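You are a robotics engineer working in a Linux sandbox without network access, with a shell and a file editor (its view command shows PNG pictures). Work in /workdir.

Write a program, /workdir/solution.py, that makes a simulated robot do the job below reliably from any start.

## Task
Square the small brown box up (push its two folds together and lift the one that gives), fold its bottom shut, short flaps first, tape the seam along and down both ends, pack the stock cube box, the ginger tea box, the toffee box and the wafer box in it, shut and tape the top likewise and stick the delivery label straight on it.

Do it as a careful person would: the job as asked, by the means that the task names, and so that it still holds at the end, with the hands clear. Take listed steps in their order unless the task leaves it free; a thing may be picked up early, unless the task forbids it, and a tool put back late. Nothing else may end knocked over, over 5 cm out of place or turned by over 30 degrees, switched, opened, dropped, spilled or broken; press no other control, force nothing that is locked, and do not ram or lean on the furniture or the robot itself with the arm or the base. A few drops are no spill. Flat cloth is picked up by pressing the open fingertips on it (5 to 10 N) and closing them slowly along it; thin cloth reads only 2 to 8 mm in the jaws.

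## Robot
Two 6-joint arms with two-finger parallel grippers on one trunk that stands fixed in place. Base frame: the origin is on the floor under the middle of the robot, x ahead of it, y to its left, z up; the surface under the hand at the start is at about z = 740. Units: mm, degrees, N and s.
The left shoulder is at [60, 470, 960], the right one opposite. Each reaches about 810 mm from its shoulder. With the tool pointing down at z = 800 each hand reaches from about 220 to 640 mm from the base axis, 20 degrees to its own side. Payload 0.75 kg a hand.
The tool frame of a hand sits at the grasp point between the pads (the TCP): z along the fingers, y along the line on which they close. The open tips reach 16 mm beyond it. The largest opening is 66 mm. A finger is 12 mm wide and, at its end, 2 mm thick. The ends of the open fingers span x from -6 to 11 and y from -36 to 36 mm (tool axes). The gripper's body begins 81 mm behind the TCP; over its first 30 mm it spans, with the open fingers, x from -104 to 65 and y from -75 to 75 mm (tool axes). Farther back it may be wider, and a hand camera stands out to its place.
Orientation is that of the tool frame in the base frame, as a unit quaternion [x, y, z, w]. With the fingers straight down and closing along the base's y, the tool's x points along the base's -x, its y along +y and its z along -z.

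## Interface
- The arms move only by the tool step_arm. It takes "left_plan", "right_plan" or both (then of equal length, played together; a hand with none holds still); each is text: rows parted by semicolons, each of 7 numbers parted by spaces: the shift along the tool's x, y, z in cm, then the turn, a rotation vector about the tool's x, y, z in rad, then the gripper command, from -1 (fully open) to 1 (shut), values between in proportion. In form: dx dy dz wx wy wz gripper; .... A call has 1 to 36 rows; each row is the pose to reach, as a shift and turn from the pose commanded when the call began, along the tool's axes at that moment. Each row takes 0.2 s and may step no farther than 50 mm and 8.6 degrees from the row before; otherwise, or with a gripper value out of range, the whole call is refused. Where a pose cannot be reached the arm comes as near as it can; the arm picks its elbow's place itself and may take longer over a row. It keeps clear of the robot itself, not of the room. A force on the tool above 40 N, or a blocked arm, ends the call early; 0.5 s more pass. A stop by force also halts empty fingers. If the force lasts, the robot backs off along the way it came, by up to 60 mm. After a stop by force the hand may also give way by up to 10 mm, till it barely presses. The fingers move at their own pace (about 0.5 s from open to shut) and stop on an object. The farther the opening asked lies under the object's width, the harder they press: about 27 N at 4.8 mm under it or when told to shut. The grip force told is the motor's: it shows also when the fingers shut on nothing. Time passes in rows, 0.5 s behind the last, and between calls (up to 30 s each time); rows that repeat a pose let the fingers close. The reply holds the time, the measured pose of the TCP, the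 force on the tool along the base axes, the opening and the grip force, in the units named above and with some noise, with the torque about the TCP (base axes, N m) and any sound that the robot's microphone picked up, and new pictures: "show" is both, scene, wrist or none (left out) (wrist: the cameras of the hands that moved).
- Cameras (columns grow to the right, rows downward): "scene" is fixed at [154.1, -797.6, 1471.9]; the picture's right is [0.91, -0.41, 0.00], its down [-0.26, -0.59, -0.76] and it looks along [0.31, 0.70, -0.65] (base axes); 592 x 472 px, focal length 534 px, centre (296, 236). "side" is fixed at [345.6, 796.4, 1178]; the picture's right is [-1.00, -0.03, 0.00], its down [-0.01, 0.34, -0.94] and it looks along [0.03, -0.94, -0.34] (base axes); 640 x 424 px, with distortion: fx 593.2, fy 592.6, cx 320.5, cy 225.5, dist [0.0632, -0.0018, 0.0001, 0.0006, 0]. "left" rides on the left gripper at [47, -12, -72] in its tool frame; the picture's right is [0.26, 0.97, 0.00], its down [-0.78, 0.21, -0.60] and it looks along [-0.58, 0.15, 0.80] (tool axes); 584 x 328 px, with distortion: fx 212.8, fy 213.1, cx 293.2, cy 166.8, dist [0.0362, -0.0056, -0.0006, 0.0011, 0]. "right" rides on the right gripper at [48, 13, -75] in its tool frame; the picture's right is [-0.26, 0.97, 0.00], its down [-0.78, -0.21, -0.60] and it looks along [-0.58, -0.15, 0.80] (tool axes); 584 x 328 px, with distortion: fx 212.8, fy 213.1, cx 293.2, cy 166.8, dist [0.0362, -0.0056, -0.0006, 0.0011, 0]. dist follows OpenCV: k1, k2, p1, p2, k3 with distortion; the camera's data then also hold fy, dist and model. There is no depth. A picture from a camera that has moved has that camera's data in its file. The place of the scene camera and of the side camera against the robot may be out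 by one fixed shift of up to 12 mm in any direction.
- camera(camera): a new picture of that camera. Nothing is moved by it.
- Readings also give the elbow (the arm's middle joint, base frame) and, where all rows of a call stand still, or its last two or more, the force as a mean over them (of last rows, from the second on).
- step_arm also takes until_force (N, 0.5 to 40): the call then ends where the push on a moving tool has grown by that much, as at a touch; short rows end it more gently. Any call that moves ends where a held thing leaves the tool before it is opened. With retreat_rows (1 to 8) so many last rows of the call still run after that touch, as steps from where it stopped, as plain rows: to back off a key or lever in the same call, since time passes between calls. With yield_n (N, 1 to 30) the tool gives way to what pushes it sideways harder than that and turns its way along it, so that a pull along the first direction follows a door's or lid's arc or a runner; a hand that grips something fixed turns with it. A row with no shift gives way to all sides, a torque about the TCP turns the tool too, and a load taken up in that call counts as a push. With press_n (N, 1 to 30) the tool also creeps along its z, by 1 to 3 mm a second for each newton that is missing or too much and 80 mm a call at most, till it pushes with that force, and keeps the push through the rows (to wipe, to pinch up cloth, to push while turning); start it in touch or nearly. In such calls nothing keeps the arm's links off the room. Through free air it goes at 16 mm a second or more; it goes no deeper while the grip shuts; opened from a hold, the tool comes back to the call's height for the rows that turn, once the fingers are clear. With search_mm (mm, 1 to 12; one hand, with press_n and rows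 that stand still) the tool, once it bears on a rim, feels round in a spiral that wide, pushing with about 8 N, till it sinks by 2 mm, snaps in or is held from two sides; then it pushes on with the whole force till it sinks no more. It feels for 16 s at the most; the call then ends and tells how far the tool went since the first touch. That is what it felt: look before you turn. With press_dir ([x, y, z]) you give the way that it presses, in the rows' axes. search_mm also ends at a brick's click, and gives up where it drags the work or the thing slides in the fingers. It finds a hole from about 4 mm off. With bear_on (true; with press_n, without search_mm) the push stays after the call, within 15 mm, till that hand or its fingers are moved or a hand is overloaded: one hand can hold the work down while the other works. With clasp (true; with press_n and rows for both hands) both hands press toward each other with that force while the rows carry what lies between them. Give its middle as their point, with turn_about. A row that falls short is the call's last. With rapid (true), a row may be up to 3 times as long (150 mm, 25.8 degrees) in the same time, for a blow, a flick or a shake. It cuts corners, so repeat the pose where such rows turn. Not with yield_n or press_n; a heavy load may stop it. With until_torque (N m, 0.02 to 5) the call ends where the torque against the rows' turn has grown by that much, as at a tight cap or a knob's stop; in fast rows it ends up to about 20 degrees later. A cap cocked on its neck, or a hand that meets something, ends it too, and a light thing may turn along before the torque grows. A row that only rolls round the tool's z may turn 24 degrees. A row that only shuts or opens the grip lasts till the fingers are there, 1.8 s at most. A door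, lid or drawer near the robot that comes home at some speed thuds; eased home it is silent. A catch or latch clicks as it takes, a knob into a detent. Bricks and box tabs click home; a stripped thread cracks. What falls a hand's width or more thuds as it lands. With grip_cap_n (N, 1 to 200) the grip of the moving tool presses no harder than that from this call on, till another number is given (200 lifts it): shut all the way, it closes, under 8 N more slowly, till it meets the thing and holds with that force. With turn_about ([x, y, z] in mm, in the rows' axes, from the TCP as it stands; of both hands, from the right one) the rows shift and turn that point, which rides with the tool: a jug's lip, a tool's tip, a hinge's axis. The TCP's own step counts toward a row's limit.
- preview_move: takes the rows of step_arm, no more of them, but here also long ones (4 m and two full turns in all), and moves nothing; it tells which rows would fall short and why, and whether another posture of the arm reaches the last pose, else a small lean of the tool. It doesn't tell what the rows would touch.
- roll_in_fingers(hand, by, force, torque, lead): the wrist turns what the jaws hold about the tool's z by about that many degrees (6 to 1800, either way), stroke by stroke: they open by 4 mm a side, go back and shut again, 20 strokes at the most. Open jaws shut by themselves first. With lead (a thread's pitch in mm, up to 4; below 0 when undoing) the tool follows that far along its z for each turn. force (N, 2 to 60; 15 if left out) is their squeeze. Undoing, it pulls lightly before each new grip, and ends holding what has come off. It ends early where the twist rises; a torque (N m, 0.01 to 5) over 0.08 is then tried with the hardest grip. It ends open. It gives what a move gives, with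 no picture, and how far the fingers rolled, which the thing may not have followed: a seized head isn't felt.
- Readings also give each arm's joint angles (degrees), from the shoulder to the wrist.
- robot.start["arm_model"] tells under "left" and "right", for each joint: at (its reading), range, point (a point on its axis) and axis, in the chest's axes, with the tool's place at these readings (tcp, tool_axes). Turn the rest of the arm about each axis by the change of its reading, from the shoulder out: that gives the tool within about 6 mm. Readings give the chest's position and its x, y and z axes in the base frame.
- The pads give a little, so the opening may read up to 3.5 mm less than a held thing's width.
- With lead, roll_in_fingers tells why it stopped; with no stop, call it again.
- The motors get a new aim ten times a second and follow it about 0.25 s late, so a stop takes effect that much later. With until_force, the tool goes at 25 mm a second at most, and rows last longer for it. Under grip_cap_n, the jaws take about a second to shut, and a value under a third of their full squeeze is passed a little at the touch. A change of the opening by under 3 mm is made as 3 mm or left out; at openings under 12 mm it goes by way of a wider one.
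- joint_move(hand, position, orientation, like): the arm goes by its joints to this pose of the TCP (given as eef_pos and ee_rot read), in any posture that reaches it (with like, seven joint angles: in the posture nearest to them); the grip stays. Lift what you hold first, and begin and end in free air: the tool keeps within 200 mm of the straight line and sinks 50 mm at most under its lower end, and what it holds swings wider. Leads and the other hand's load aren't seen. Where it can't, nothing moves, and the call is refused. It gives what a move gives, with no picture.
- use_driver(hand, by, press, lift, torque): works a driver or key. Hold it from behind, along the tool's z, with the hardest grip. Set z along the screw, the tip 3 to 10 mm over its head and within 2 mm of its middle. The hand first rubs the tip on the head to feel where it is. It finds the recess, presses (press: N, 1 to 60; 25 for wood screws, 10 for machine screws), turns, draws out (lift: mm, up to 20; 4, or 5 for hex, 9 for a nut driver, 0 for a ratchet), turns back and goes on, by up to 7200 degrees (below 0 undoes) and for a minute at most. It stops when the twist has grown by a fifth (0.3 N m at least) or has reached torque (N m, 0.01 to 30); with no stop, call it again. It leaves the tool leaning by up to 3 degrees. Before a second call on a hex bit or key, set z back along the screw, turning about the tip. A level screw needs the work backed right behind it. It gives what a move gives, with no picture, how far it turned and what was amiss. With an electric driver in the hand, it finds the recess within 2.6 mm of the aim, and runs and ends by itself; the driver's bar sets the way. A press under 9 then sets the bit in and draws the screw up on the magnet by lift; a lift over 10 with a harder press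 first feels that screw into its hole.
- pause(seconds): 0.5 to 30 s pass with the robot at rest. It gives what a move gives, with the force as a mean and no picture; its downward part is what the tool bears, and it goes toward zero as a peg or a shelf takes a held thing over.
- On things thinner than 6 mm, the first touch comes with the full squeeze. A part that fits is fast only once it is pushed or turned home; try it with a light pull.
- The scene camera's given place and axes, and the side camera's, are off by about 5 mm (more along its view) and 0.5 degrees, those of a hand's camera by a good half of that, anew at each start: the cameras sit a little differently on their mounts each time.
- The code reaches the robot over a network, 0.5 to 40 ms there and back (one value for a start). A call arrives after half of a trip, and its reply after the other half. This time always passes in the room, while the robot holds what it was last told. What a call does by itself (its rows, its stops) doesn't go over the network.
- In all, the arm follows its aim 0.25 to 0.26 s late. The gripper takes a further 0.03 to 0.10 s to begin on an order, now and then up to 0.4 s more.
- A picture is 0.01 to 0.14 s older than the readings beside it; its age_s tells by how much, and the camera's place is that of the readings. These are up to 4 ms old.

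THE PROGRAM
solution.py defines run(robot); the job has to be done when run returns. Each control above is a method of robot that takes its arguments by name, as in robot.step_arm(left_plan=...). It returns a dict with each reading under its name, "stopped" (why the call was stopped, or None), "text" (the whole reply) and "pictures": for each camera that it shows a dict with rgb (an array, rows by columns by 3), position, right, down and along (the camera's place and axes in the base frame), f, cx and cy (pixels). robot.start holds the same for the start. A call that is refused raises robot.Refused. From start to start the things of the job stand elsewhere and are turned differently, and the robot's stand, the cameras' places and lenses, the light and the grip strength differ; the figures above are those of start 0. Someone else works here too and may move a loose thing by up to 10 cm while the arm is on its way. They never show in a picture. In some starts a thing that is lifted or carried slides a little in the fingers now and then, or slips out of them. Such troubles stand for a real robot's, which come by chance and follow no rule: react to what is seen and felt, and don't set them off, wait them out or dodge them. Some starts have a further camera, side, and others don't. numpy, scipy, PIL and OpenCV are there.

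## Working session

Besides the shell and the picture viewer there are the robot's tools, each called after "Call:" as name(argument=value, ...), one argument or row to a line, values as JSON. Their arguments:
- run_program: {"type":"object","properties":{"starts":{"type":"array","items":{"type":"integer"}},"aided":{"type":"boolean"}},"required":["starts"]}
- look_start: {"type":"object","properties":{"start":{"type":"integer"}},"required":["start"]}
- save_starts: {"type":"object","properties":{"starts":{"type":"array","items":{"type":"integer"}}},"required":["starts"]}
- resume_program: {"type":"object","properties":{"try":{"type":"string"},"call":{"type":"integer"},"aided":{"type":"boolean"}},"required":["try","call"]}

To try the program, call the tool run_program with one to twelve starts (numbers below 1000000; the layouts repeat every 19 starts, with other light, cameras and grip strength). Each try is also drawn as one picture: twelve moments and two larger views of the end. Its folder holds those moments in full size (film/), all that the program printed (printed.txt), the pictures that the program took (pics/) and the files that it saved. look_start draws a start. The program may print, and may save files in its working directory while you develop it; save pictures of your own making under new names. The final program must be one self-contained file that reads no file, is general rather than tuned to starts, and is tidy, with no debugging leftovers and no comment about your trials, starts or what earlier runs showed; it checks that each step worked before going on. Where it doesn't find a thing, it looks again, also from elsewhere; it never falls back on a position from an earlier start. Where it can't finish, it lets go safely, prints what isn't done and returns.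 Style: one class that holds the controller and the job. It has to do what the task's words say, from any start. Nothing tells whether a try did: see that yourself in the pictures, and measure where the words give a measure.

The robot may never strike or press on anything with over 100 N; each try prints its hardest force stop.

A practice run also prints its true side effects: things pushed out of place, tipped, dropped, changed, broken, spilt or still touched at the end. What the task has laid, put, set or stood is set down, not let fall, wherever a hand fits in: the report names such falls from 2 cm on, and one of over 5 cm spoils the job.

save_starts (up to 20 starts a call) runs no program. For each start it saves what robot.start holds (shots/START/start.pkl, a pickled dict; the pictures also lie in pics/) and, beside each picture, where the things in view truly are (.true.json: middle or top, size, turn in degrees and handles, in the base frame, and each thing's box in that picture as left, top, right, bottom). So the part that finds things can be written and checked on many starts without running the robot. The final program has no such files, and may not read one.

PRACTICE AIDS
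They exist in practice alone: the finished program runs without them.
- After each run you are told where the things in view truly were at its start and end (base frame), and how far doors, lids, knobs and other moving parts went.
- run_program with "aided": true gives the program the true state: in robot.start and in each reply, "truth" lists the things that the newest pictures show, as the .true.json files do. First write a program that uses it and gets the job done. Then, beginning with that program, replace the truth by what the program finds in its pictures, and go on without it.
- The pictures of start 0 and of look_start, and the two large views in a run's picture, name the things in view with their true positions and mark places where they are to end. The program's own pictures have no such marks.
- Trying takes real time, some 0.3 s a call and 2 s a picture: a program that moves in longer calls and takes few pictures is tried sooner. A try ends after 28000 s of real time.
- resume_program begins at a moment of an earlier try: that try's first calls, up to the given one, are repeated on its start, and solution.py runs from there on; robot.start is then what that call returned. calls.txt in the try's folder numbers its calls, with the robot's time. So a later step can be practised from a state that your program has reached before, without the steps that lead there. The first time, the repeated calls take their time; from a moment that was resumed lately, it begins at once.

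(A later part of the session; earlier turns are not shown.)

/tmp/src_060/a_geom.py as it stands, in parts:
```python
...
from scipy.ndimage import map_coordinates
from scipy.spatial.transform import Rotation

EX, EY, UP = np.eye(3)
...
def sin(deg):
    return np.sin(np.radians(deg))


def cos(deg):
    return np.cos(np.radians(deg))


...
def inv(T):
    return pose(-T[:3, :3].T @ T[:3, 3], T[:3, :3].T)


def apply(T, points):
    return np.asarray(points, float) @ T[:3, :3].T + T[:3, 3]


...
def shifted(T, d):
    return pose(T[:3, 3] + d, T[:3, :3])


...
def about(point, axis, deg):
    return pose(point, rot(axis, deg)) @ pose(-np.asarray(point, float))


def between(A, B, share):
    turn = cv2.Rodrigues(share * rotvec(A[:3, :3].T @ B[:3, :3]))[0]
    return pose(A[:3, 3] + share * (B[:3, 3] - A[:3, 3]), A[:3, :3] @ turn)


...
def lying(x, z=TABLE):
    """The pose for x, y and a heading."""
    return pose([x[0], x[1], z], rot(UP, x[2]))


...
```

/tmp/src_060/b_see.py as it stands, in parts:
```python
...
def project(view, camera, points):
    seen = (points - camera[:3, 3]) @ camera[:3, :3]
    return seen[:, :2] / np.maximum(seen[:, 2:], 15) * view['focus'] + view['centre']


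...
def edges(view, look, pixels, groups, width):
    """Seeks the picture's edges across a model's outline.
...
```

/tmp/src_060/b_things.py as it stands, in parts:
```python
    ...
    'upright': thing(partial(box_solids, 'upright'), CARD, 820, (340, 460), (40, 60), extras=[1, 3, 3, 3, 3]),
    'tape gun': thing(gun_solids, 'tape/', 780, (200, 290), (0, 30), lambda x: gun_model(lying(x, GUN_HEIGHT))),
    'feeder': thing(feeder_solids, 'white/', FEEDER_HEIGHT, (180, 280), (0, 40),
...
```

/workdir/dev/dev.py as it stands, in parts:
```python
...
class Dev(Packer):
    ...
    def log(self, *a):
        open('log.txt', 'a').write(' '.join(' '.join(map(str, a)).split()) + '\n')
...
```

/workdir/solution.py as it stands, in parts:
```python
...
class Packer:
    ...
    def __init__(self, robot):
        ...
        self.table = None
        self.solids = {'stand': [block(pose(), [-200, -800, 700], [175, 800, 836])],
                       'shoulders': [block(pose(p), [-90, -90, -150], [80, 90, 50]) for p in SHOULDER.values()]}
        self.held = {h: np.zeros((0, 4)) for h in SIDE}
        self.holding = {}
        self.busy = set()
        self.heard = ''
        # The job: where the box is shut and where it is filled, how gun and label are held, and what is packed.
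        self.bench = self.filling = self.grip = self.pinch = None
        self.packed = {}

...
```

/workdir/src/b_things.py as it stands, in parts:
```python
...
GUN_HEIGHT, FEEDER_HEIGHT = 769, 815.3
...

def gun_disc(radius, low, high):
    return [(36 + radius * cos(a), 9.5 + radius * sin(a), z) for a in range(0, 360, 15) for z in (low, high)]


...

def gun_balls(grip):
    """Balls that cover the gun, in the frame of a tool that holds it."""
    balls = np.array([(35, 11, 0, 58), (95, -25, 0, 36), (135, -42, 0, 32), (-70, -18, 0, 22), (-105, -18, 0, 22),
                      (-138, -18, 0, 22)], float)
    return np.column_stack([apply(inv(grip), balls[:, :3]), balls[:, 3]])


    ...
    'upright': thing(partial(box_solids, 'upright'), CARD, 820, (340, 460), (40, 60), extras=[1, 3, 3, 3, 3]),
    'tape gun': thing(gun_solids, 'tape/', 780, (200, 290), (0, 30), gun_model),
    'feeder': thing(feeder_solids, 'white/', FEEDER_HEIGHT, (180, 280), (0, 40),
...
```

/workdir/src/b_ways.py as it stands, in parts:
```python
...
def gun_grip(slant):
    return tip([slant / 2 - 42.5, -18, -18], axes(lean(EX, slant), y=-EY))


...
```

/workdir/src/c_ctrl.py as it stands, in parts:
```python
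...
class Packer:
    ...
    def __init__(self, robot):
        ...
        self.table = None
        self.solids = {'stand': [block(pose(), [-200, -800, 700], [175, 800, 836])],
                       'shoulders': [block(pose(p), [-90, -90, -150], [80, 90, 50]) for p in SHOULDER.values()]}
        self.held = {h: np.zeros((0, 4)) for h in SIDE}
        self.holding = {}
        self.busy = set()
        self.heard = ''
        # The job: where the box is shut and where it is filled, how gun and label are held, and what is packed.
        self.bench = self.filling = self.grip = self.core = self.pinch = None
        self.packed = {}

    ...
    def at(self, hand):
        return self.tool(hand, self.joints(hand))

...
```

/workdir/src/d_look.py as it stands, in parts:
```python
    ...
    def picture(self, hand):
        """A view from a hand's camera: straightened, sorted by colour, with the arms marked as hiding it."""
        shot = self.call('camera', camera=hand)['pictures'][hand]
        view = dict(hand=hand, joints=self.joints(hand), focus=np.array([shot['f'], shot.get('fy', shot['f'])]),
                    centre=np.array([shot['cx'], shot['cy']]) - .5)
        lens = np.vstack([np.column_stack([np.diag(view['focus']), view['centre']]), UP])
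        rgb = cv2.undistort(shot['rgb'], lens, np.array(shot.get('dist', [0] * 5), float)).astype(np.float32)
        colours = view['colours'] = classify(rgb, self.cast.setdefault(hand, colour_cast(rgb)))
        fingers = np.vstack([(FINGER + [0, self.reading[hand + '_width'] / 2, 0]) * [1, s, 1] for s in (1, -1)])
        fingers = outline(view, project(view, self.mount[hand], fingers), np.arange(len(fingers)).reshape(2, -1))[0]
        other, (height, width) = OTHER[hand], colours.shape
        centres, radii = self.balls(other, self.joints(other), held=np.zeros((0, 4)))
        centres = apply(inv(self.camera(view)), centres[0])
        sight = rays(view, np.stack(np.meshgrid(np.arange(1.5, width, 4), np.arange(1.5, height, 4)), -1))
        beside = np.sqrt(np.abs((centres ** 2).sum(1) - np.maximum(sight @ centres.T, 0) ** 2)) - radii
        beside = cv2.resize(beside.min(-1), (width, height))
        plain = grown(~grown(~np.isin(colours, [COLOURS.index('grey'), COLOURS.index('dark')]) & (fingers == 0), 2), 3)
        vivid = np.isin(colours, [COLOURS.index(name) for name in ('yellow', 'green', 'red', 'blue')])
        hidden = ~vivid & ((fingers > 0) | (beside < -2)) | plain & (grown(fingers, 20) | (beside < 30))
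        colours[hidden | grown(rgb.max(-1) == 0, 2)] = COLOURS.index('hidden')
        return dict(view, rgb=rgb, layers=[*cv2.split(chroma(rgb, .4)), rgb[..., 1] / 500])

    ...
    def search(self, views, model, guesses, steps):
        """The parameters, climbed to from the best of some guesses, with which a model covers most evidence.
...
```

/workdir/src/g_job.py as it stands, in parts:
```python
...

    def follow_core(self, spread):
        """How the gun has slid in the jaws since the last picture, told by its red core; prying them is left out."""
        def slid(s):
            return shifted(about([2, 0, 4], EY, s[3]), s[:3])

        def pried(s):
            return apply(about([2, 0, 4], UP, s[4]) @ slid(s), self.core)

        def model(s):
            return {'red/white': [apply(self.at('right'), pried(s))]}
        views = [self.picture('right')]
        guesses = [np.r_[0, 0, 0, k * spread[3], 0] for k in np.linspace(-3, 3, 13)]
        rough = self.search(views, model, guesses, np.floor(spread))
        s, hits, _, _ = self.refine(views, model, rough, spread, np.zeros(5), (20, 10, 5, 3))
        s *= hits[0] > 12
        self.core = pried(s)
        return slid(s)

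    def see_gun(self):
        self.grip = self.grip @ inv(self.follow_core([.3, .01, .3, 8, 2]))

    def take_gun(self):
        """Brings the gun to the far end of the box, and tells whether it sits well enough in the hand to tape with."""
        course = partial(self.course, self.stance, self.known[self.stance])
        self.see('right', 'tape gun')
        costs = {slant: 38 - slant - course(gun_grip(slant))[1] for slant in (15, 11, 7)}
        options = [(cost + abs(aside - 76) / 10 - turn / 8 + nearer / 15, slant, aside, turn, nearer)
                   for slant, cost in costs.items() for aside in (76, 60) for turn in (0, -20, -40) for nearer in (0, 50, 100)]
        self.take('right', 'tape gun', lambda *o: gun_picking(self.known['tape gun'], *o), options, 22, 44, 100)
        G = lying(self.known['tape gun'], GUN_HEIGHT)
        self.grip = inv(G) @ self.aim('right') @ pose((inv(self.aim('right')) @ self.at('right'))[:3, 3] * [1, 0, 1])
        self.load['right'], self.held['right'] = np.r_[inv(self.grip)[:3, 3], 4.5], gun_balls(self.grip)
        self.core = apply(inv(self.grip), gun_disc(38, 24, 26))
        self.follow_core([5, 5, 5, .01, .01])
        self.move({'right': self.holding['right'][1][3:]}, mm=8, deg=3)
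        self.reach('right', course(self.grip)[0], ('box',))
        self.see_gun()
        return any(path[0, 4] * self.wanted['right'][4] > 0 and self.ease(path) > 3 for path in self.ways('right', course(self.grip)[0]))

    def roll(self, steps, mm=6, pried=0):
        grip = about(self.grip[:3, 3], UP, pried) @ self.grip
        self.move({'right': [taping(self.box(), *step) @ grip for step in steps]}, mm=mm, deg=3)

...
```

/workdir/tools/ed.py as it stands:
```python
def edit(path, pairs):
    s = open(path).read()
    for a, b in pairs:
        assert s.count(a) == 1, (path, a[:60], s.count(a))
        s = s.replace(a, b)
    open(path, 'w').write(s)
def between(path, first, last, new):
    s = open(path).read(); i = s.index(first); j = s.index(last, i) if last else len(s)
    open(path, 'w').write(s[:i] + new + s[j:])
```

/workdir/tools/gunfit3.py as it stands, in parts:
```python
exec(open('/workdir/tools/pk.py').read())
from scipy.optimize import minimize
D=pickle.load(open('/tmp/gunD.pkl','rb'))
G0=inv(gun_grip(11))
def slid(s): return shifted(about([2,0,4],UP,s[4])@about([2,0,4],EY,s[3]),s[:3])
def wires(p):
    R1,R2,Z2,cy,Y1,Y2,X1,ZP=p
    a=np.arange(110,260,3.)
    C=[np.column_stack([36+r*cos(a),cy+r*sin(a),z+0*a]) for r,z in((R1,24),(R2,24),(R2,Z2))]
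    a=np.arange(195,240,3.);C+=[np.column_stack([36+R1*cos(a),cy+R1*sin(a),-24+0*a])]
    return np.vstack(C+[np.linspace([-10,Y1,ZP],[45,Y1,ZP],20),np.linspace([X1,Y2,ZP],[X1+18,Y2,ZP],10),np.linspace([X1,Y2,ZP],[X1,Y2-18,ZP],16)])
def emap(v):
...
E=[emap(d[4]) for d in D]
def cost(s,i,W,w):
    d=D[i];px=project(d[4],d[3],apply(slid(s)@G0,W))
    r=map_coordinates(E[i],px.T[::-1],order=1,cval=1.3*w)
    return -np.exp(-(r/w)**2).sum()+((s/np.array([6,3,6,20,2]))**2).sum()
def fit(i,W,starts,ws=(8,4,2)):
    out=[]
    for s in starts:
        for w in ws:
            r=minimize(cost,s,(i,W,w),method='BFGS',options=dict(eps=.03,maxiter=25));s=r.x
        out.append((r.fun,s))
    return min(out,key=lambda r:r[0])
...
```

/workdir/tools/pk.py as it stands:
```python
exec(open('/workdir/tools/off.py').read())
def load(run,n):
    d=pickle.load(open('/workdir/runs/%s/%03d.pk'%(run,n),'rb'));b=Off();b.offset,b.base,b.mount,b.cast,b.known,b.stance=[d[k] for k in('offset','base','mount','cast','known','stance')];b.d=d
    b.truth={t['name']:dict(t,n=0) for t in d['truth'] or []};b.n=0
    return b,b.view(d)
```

View /workdir/view/a.png

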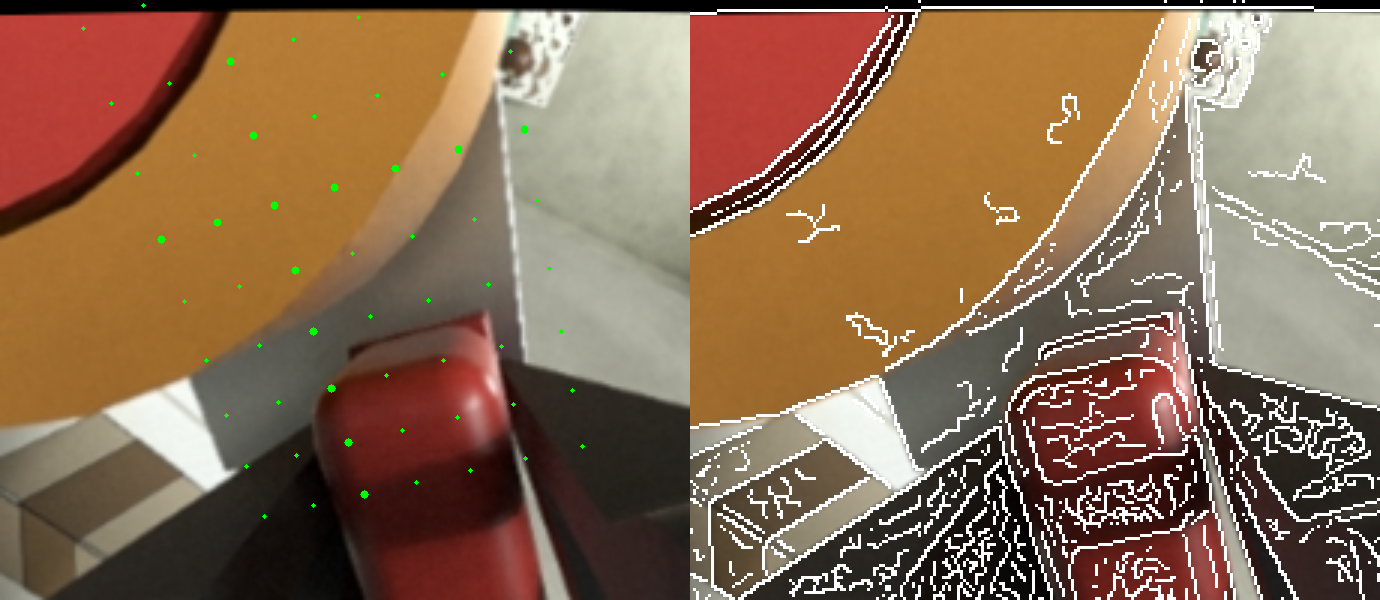

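```bash
cd /workdir && python3 - <<'EOF'
exec(open('tools/ed.py').read())
edit('tools/gunfit3.py',[("np.linspace([-10,Y1,ZP],[45,Y1,ZP],20),np.linspace([X1,Y2,ZP],[X1+18,Y2,ZP],10),np.linspace([X1,Y2,ZP],[X1,Y2-18,ZP],16)","np.linspace([-30,Y1,ZP],[8,Y1,ZP],16),np.linspace([-38,Y2,ZP],[-24,Y2,ZP],8),np.linspace([X1,-28,ZP],[X1,-8,ZP],16)"),("70,150","110,260"),("np.arange(195,240,3.)","np.arange(182,226,2.)")])
open('tools/gunfit3.py','a').write('''
if len(sys.argv)>1 and sys.argv[1]=='dims':
    p=np.array([54.3,38,27,9.5,-35,23,-23.5,-25]);I=[i for i,d in enumerate(D) if d[5][0]>-12][::2]
    def tc(s,i,W,w): return cost(s,i,W,w)+(((s[3:]-D[i][5])/.4)**2).sum()
    S={}
    for i in I:
        out=[]
        for z in(-6,0,6):
            s=np.r_[2,1,z,D[i][5]]
            for w in(12,6,3): r=minimize(tc,s,(i,wires(p),w),method='BFGS',options=dict(eps=.03,maxiter=25));s=r.x
            out.append((r.fun,s))
        S[i]=min(out,key=lambda r:r[0])[1]
    from scipy.optimize import least_squares
    for w in(4,3,2):
        def res(x):
            q=np.r_[54.3,x[:7]];W=wires(q);R=[(x[:7]-p[1:])/2]
            for k,i in enumerate(I):
                s=x[7+5*k:12+5*k];px=project(D[i][4],D[i][3],apply(slid(s)@G0,W));r=map_coordinates(E[i],px.T[::-1],order=1,cval=1.3*w)
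                R+=[np.sqrt(1.02-np.exp(-(r/w)**2)),(s[3:]-D[i][5])/.4]
            return np.concatenate(R)
        r=least_squares(res,np.r_[p[1:],np.ravel([S[i] for i in I])],diff_step=None,max_nfev=25);x=r.x
        p=np.r_[54.3,x[:7]];S={i:x[7+5*k:12+5*k] for k,i in enumerate(I)};print(np.round(p,2),r.cost/len(I),len(wires(p)))
    print(np.mean([S[i]-np.r_[0,0,0,D[i][5]] for i in I],0),np.std([S[i]-np.r_[0,0,0,D[i][5]] for i in I],0))
    pickle.dump(p,open('/tmp/p.pkl','wb'))
if len(sys.argv)>1 and sys.argv[1]=='test':
    W=wires(pickle.load(open('/tmp/p.pkl','rb')));import time;t=time.time()
    for i,d in enumerate(D):
        grid=[np.array([x,y,z,a,1.]) for x in(-4,0,4,8,12) for y in(-2,1,4) for z in(-12,-8,-4,0,4,8) for a in range(-39,16,3)]
        grid=sorted(grid,key=lambda s:cost(s,i,W,7))[:12]
        c,s=fit(i,W,grid,(6,3,1.7));print('%.0f:%.1f(%d)'%(d[5][0],s[3]-d[5][0],-c),end=' ')
    print((time.time()-t)/len(D))
''')
EOF
time python3 tools/gunfit3.py dims; python3 tools/gunfit3.py test
```

```text
[ 54.3  37.9  24.1  10.2 -35.6  22.4 -23.4 -25.8] 30.42168596087509 212
[ 54.3  37.9  24.   10.2 -35.6  22.5 -23.3 -25.9] 32.569807460161584 212
[ 54.3  37.9  24.1  10.2 -35.6  22.4 -23.3 -25.6] 37.38790906461748 212
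[ 1.3 -0.3 -0.7 -0.1 -0.2] [1.5 1.4 2.5 0.2 0.1]
-4:-0.2(133) -3:-1.5(131) -4:-0.5(137) -5:-1.3(141) 0:-0.1(139) -4:-0.2(143) -13:-0.6(136) -2:-1.2(146) -23:0.2(121) -2:-0.6(146) -12:-1.1(136) -5:-0.8(139) -4:-0.5(146) -8:-0.4(110) -5:-0.6(147) -4:-0.6(135) -4:-46.5(104) -21:-0.8(156) -23:-0.3(150) -1:-1.6(142) -5:-1.1(146) -8:0.1(150) -4:-0.5(152) -5:0.3(148) 1:-0.2(134) -0:-0.6(135) 4:-1.1(128) -35:14.9(105) -28:14.4(99) -39:48.5(109) -7:-0.1(149) -11:-0.1(153) -4:-0.6(158) -4:-0.4(153) -4:-0.3(154) -5:-0.6(155) -5:-0.5(151) -5:-0.1(147) -4:-0.3(155) -5:-0.6(147) -4:-1.2(147) -4:-0.6(153) -4:-0.7(150) -4:-1.1(151) -4:-1.0(150) -6:0.0(147) -5:-0.5(147) -0:-0.6(135) 0:-0.9(130) -0:0.1(130) -9:24.2(101) -4:-0.0(161) -4:-31.6(127) -2:-0.7(148) -15:0.3(130) -17:18.1(104) -14:3.4(94) -5:18.9(105) -10:-19.7(107) -11:-33.5(88) 1.196522871653239
real	0m24.832s
user	0m35.066s
sys	0m0.332s
```

```bash
cd /workdir && cat > /tmp/e.py <<'EOF'
exec(open('tools/ed.py').read())
between('src/g_job.py', '    def follow_core(', '    def take_gun(', '''    def see_gun(self):
        """Finds how the gun sits between the jaws: roughly by its colours, then by its edges."""
        def gun(s):
            return shifted(about([2, 0, 4], UP, s[4]) @ about([2, 0, 4], EY, s[0]), s[1:4]) @ inv(gun_grip(11))

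        def misfit(s, width):
            pixels = project(view, self.mount['right'], apply(gun(s), GUN_EDGES))
            misses = map_coordinates(to_edge, pixels.T[::-1], order=1, cval=1.3 * width)
            return ((s / [20, 3, 2, 3, 1.5]) ** 2).sum() - np.exp(-(misses / width) ** 2).sum()
        view = self.picture('right')
        slopes = [cv2.Sobel(1000 * view['logs'], -1, *axis).astype(np.int16) for axis in ((1, 0), (0, 1))]
        to_edge = cv2.distanceTransform(255 - cv2.Canny(*slopes, 110, 260, L2gradient=True), cv2.DIST_L2, 0)
        rough = self.search([view], lambda s: gun_model(self.at('right') @ gun(s)),
                            [np.r_[a, 2, 0, 0, 1] for a in range(-42, 31, 6)], [3, 3, 2, 0, 0])
        fits = [rough + [a, x + a / 2, y, z + a, 0] for a in range(-8, 9, 2) for x, y, z in itertools.product((-2, 0, 2), repeat=3)]
        for width, count in ((5, 14), (3, 8), (1.7, 4)):
            fits = sorted(fits, key=partial(misfit, width=width))[:count]
            fits = [minimize(misfit, s, width, options=dict(eps=.03, maxiter=25)).x for s in fits]
        found = min(fits, key=partial(misfit, width=1.7))
        self.debug = rough, found, misfit(found, 1.7)
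        self.grip = inv(gun((found if misfit(found, 1.7) < -.3 * len(GUN_EDGES) else rough) * [1, 1, 0, 1, 0]))

''')
between('src/b_things.py', 'def gun_disc(', 'def gun_balls(', '''def gun_arc(radius, z, angles=range(0, 360, 15)):
    return [(36 + radius * cos(a), 10 + radius * sin(a), z) for a in angles]


def gun_model(G):
    """The tape gun: x from its handle to its roller, z along the axis of the roll."""
    handle = [(x, -18 + s * y, t * z) for x in (-152.5, -23) for y, z in ((11, 11), (7, 16)) for s in (1, -1) for t in (1, -1)]
    return {'tape red/card white': [apply(G, gun_arc(54.3, -24) + gun_arc(54.3, 24))],
            'red/white': [apply(G, gun_arc(37.5, 25)), apply(G, handle)]}


# The edges of roll, core, plate and neck that show to the camera of a hand that holds the gun.
GUN_EDGES = np.vstack([gun_arc(54.3, 24, range(110, 260, 3)), gun_arc(37.9, 24, range(110, 260, 3)),
                       gun_arc(54.3, -24, range(182, 226, 2)), np.linspace([-30, -35.8, -25.6], [8, -35.8, -25.6], 16),
                       np.linspace([-38, 22.2, -25.6], [-24, 22.2, -25.6], 8),
                       np.linspace([-23.3, -28, -25.6], [-23.3, -8, -25.6], 16)])


''')
edit('src/b_things.py', [("(0, 30), gun_model)", "(0, 30), lambda x: gun_model(lying(x, GUN_HEIGHT)))")])
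edit('src/c_ctrl.py', [("self.grip = self.core = self.pinch", "self.grip = self.pinch")])
edit('src/a_geom.py', [("from scipy.spatial", "from scipy.optimize import minimize\nfrom scipy.spatial")])
edit('src/d_look.py', [("rgb=rgb, layers", "rgb=rgb, logs=np.log(cv2.GaussianBlur(rgb, (0, 0), 1) + 12), layers")])
edit('src/g_job.py', [("        self.core = apply(inv(self.grip), gun_disc(38, 24, 26))\n        self.follow_core([5, 5, 5, .01, .01])\n", "")])
EOF
python3 /tmp/e.py; cat > tools/gunfit4.py <<'EOF'
exec(open('/workdir/tools/pk.py').read())
D=pickle.load(open('/tmp/gunD.pkl','rb'));import time;t=time.time();E=[]
for d in D:
    b,v=load(d[0][:3]+'_start'+d[0][3:],d[1]);b.picture=lambda h:v;b.see_gun();r,s,c=b.debug
    print('%.0f:%.0f,%.1f(%d)'%(d[5][0],r[0]-d[5][0],s[0]-d[5][0],-c),end=' ');E.append(np.r_[s[0]-d[5][0],s[1:4]-d[6]])
print((time.time()-t)/len(D),len(GUN_EDGES),np.median(E,0),np.std(E,0))
EOF
python3 tools/gunfit4.py
```

```text
-4:3,0.1(103) -3:3,-1.2(102) -4:5,-0.5(106) -5:4,-1.3(109) 0:3,0.2(108) -4:2,-0.0(112) -13:3,-0.6(104) -2:1,-1.1(113) -23:2,0.3(91) -2:2,-0.7(114) -12:2,-0.9(106) -5:2,-0.9(108) -4:2,-0.4(113) -8:-1,-0.4(78) -5:3,-0.5(114) -4:1,-0.4(104) -4:4,-0.3(93) -21:7,-0.7(113) -23:1,-0.3(115) -1:-1,-1.2(111) -5:2,-1.0(113) -8:1,0.1(116) -4:2,-0.4(117) -5:2,0.3(114) 1:2,-0.2(106) -0:2,-0.5(107) 4:1,-0.8(103) -35:0,2.8(79) -28:-1,-0.2(77) -39:-2,2.1(90) -7:6,0.1(116) -11:2,-0.1(119) -4:2,-0.7(122) -4:5,-0.4(117) -4:1,-0.3(116) -5:1,-0.6(120) -5:1,-0.6(115) -5:-0,-0.3(111) -4:2,0.1(119) -5:3,-0.5(113) -4:0,-1.0(113) -4:1,-0.7(118) -4:3,-0.7(113) -4:1,-1.0(115) -4:2,-0.4(115) -6:1,-0.1(112) -5:0,-0.5(112) -0:2,-0.2(106) 0:5,-0.2(100) -0:3,0.9(101) -9:3,-0.1(96) -4:0,0.1(122) -4:1,-1.5(103) -2:-2,-0.7(110) -15:3,0.4(102) -17:2,-0.1(95) -14:-3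,-0.4(85) -5:4,0.7(99) -10:6,0.3(97) -11:1,-1.1(63) 1.7893211762110393 162 [-0.4  1.8 -1.1  2.6] [0.7 2.8 4.  6.2]
```

```bash
cd /workdir; cat > /tmp/e.py <<'EOF'
exec(open('tools/ed.py').read())
edit('src/g_job.py', [("        self.debug = rough, found, misfit(found, 1.7)\n", ""), ("[1, 1, 0, 1, 0]", "[1, 1, 1, 1, 0]")])
EOF
python3 /tmp/e.py; ./lg 063_start35 128 156 'fit|SAW' | cut -c1-170;  ./lg 063_start17 233 240 'fit|SAW' | cut -c1-170
```

```text
128 reach/travel:950 R [537 -685 876] e[-1 0 0] F[-2 2 0] w43.4
130 reach/travel:950 R [535 -686 876] e[-1 0 0] F[0 0 0] w43.4
131 take_gun/take:1230 R [535 -687 809] e[-2 0 1] F[1 0 2] w43.4
132 take/settle:1231 R [535 -686 805] e[-2 1 -2] F[0 0 1] w43.4
134 take_gun/take:1233 R [535 -686 764] e[-2 1 -2] F[2 0 2] w43.4
135 take/jaws:1234 R [536 -687 764] e[-1 -1 -2] F[-1 0 7] w21.8 g25
136 tape/take_gun:1628 R [420 -724 826] e[-1 -1 2] F[-5 4 0] w21.8 red t [476 -724 832] y-6 t59
137 tape/take_gun:1628 R [419 -736 884] e[-3 0 -3] F[-1 1 -6] w21.8 red t [475 -739 886] y-2 t78
138 reach/travel:950 R [542 -386 1041] e[1 0 -7] F[5 -1 -5] w21.8 red t [523 -354 1064] y108 t64
139 reach/travel:950 R [460 -321 1115] e[1 1 -6] F[3 1 -4] w21.8 red t [453 -317 1067] y124 t81
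140 reach/travel:950 R [622 -224 1144] e[0 1 -7] F[-5 0 -5] w21.8 red t [616 -210 1093] y126 t95
141 reach/travel:950 R [674 -220 1019] e[0 0 -6] F[-9 -1 -4] w21.8 red t [655 -212 971] y153 t92
143 reach/travel:950 R [680 -214 957] e[198 132 -218] F[2 1 -3] w21.8 red t [658 -205 912] y151 t88
> 143 stopped in row 5 (right hand): the arm was blocked
144 travel/anchor:934 R [680 -215 956] e[0 0 -1] F[0 -1 -4] w21.8
TROUBLE 144 shut and tape its bottom Trouble('stopped in row 5 (right hand): the arm was blocked
146 let_go:1784 L [361 -67 1051] e[1 -1 45] F[4 -5 -1] bbf 53 fbf 53 lbf 87 rbf 87
147 let_go:1784 R [672 -241 925] e[4 21 -83] F[-7 0 -3] w21.8 red t [648 -233 882] y153 t85
> 147 stopped in row 6 (right hand): the arm was blocked
148 let_go/anchor:917 R [672 -241 923] e[0 0 -1] F[0 0 -5] w21.8 red t [648 -234 880] y154 t85
TROUBLE 148 let go Trouble('stopped in row 6 (right hand): the arm was blocked
150 see/travel:1121 R [667 -246 908] e[364 77 -214] F[-6 -1 -3] w21.8 red t [645 -240 864] y155 t85
> 150 stopped in row 6 (right hand): the arm was blocked
151 travel/anchor:934 R [667 -246 908] e[0 0 -1] F[1 1 -4] w21.8
TROUBLE 151 shut and tape its bottom Trouble('stopped in row 6 (right hand): the arm was blocked
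153 let_go:1784 R [656 -275 884] e[-1 18 -79] F[-6 0 -3] w21.8 red t [631 -271 842] y158 t82
> 153 stopped in row 7 (right hand): the arm was blocked
154 let_go/anchor:917 R [655 -274 884] e[0 1 1] F[-5 0 -4] w21.8
TROUBLE 154 let go Trouble('stopped in row 7 (right hand): the arm was blocked
156 see/travel:1121 R [652 -312 940] e[344 43 -180] F[-5 0 -4] w21.8 red t [666 -325 889] y-157 t83
> 156 stopped in row 21 (right hand): the arm was blocked
233 take_gun/take:1233 R [457 -528 765] e[-2 -2 -1] F[0 0 2] w43.6
234 take/jaws:1234 R [457 -528 765] e[-2 -1 -1] F[0 -1 2] w21.6 g32
235 tape/take_gun:1628 R [473 -588 863] e[-1 -2 -2] F[-1 1 -5] w21.6 red t [520 -566 873] y15 t73
236 tape/take_gun:1628 R [472 -587 883] e[-1 -1 -4] F[2 -1 -7] w21.6 red t [521 -566 893] y16 t78
237 reach/travel:950 R [719 -498 952] e[35 -91 -114] F[-4 2 -3] w21.6 red t [750 -504 991] y-33 t84
> 237 stopped in row 26 (right hand): the arm was blocked
238 travel/anchor:934 R [719 -498 951] e[0 0 0] F[1 0 -5] w21.6
TROUBLE 238 shut and tape its bottom Trouble('stopped in row 26 (right hand): the arm was blocked
240 let_go:1784 L [328 -78 1052] e[1 0 45] F[3 -5 0]
```

```bash
cd /workdir && ls && wc -l src/*.py
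```

```text
dev
exp
lg
lt
mk.sh
mk2.sh
pics
runs
shots
solution.py
src
src_old
start0
tools
trs
view
  206 src/a_geom.py
   43 src/b_box.py
   97 src/b_see.py
   99 src/b_things.py
  192 src/b_ways.py
  335 src/c_ctrl.py
  114 src/d_look.py
  137 src/e_find.py
  110 src/f_carry.py
  501 src/g_job.py
    4 src/z_run.py
 1838 total
```

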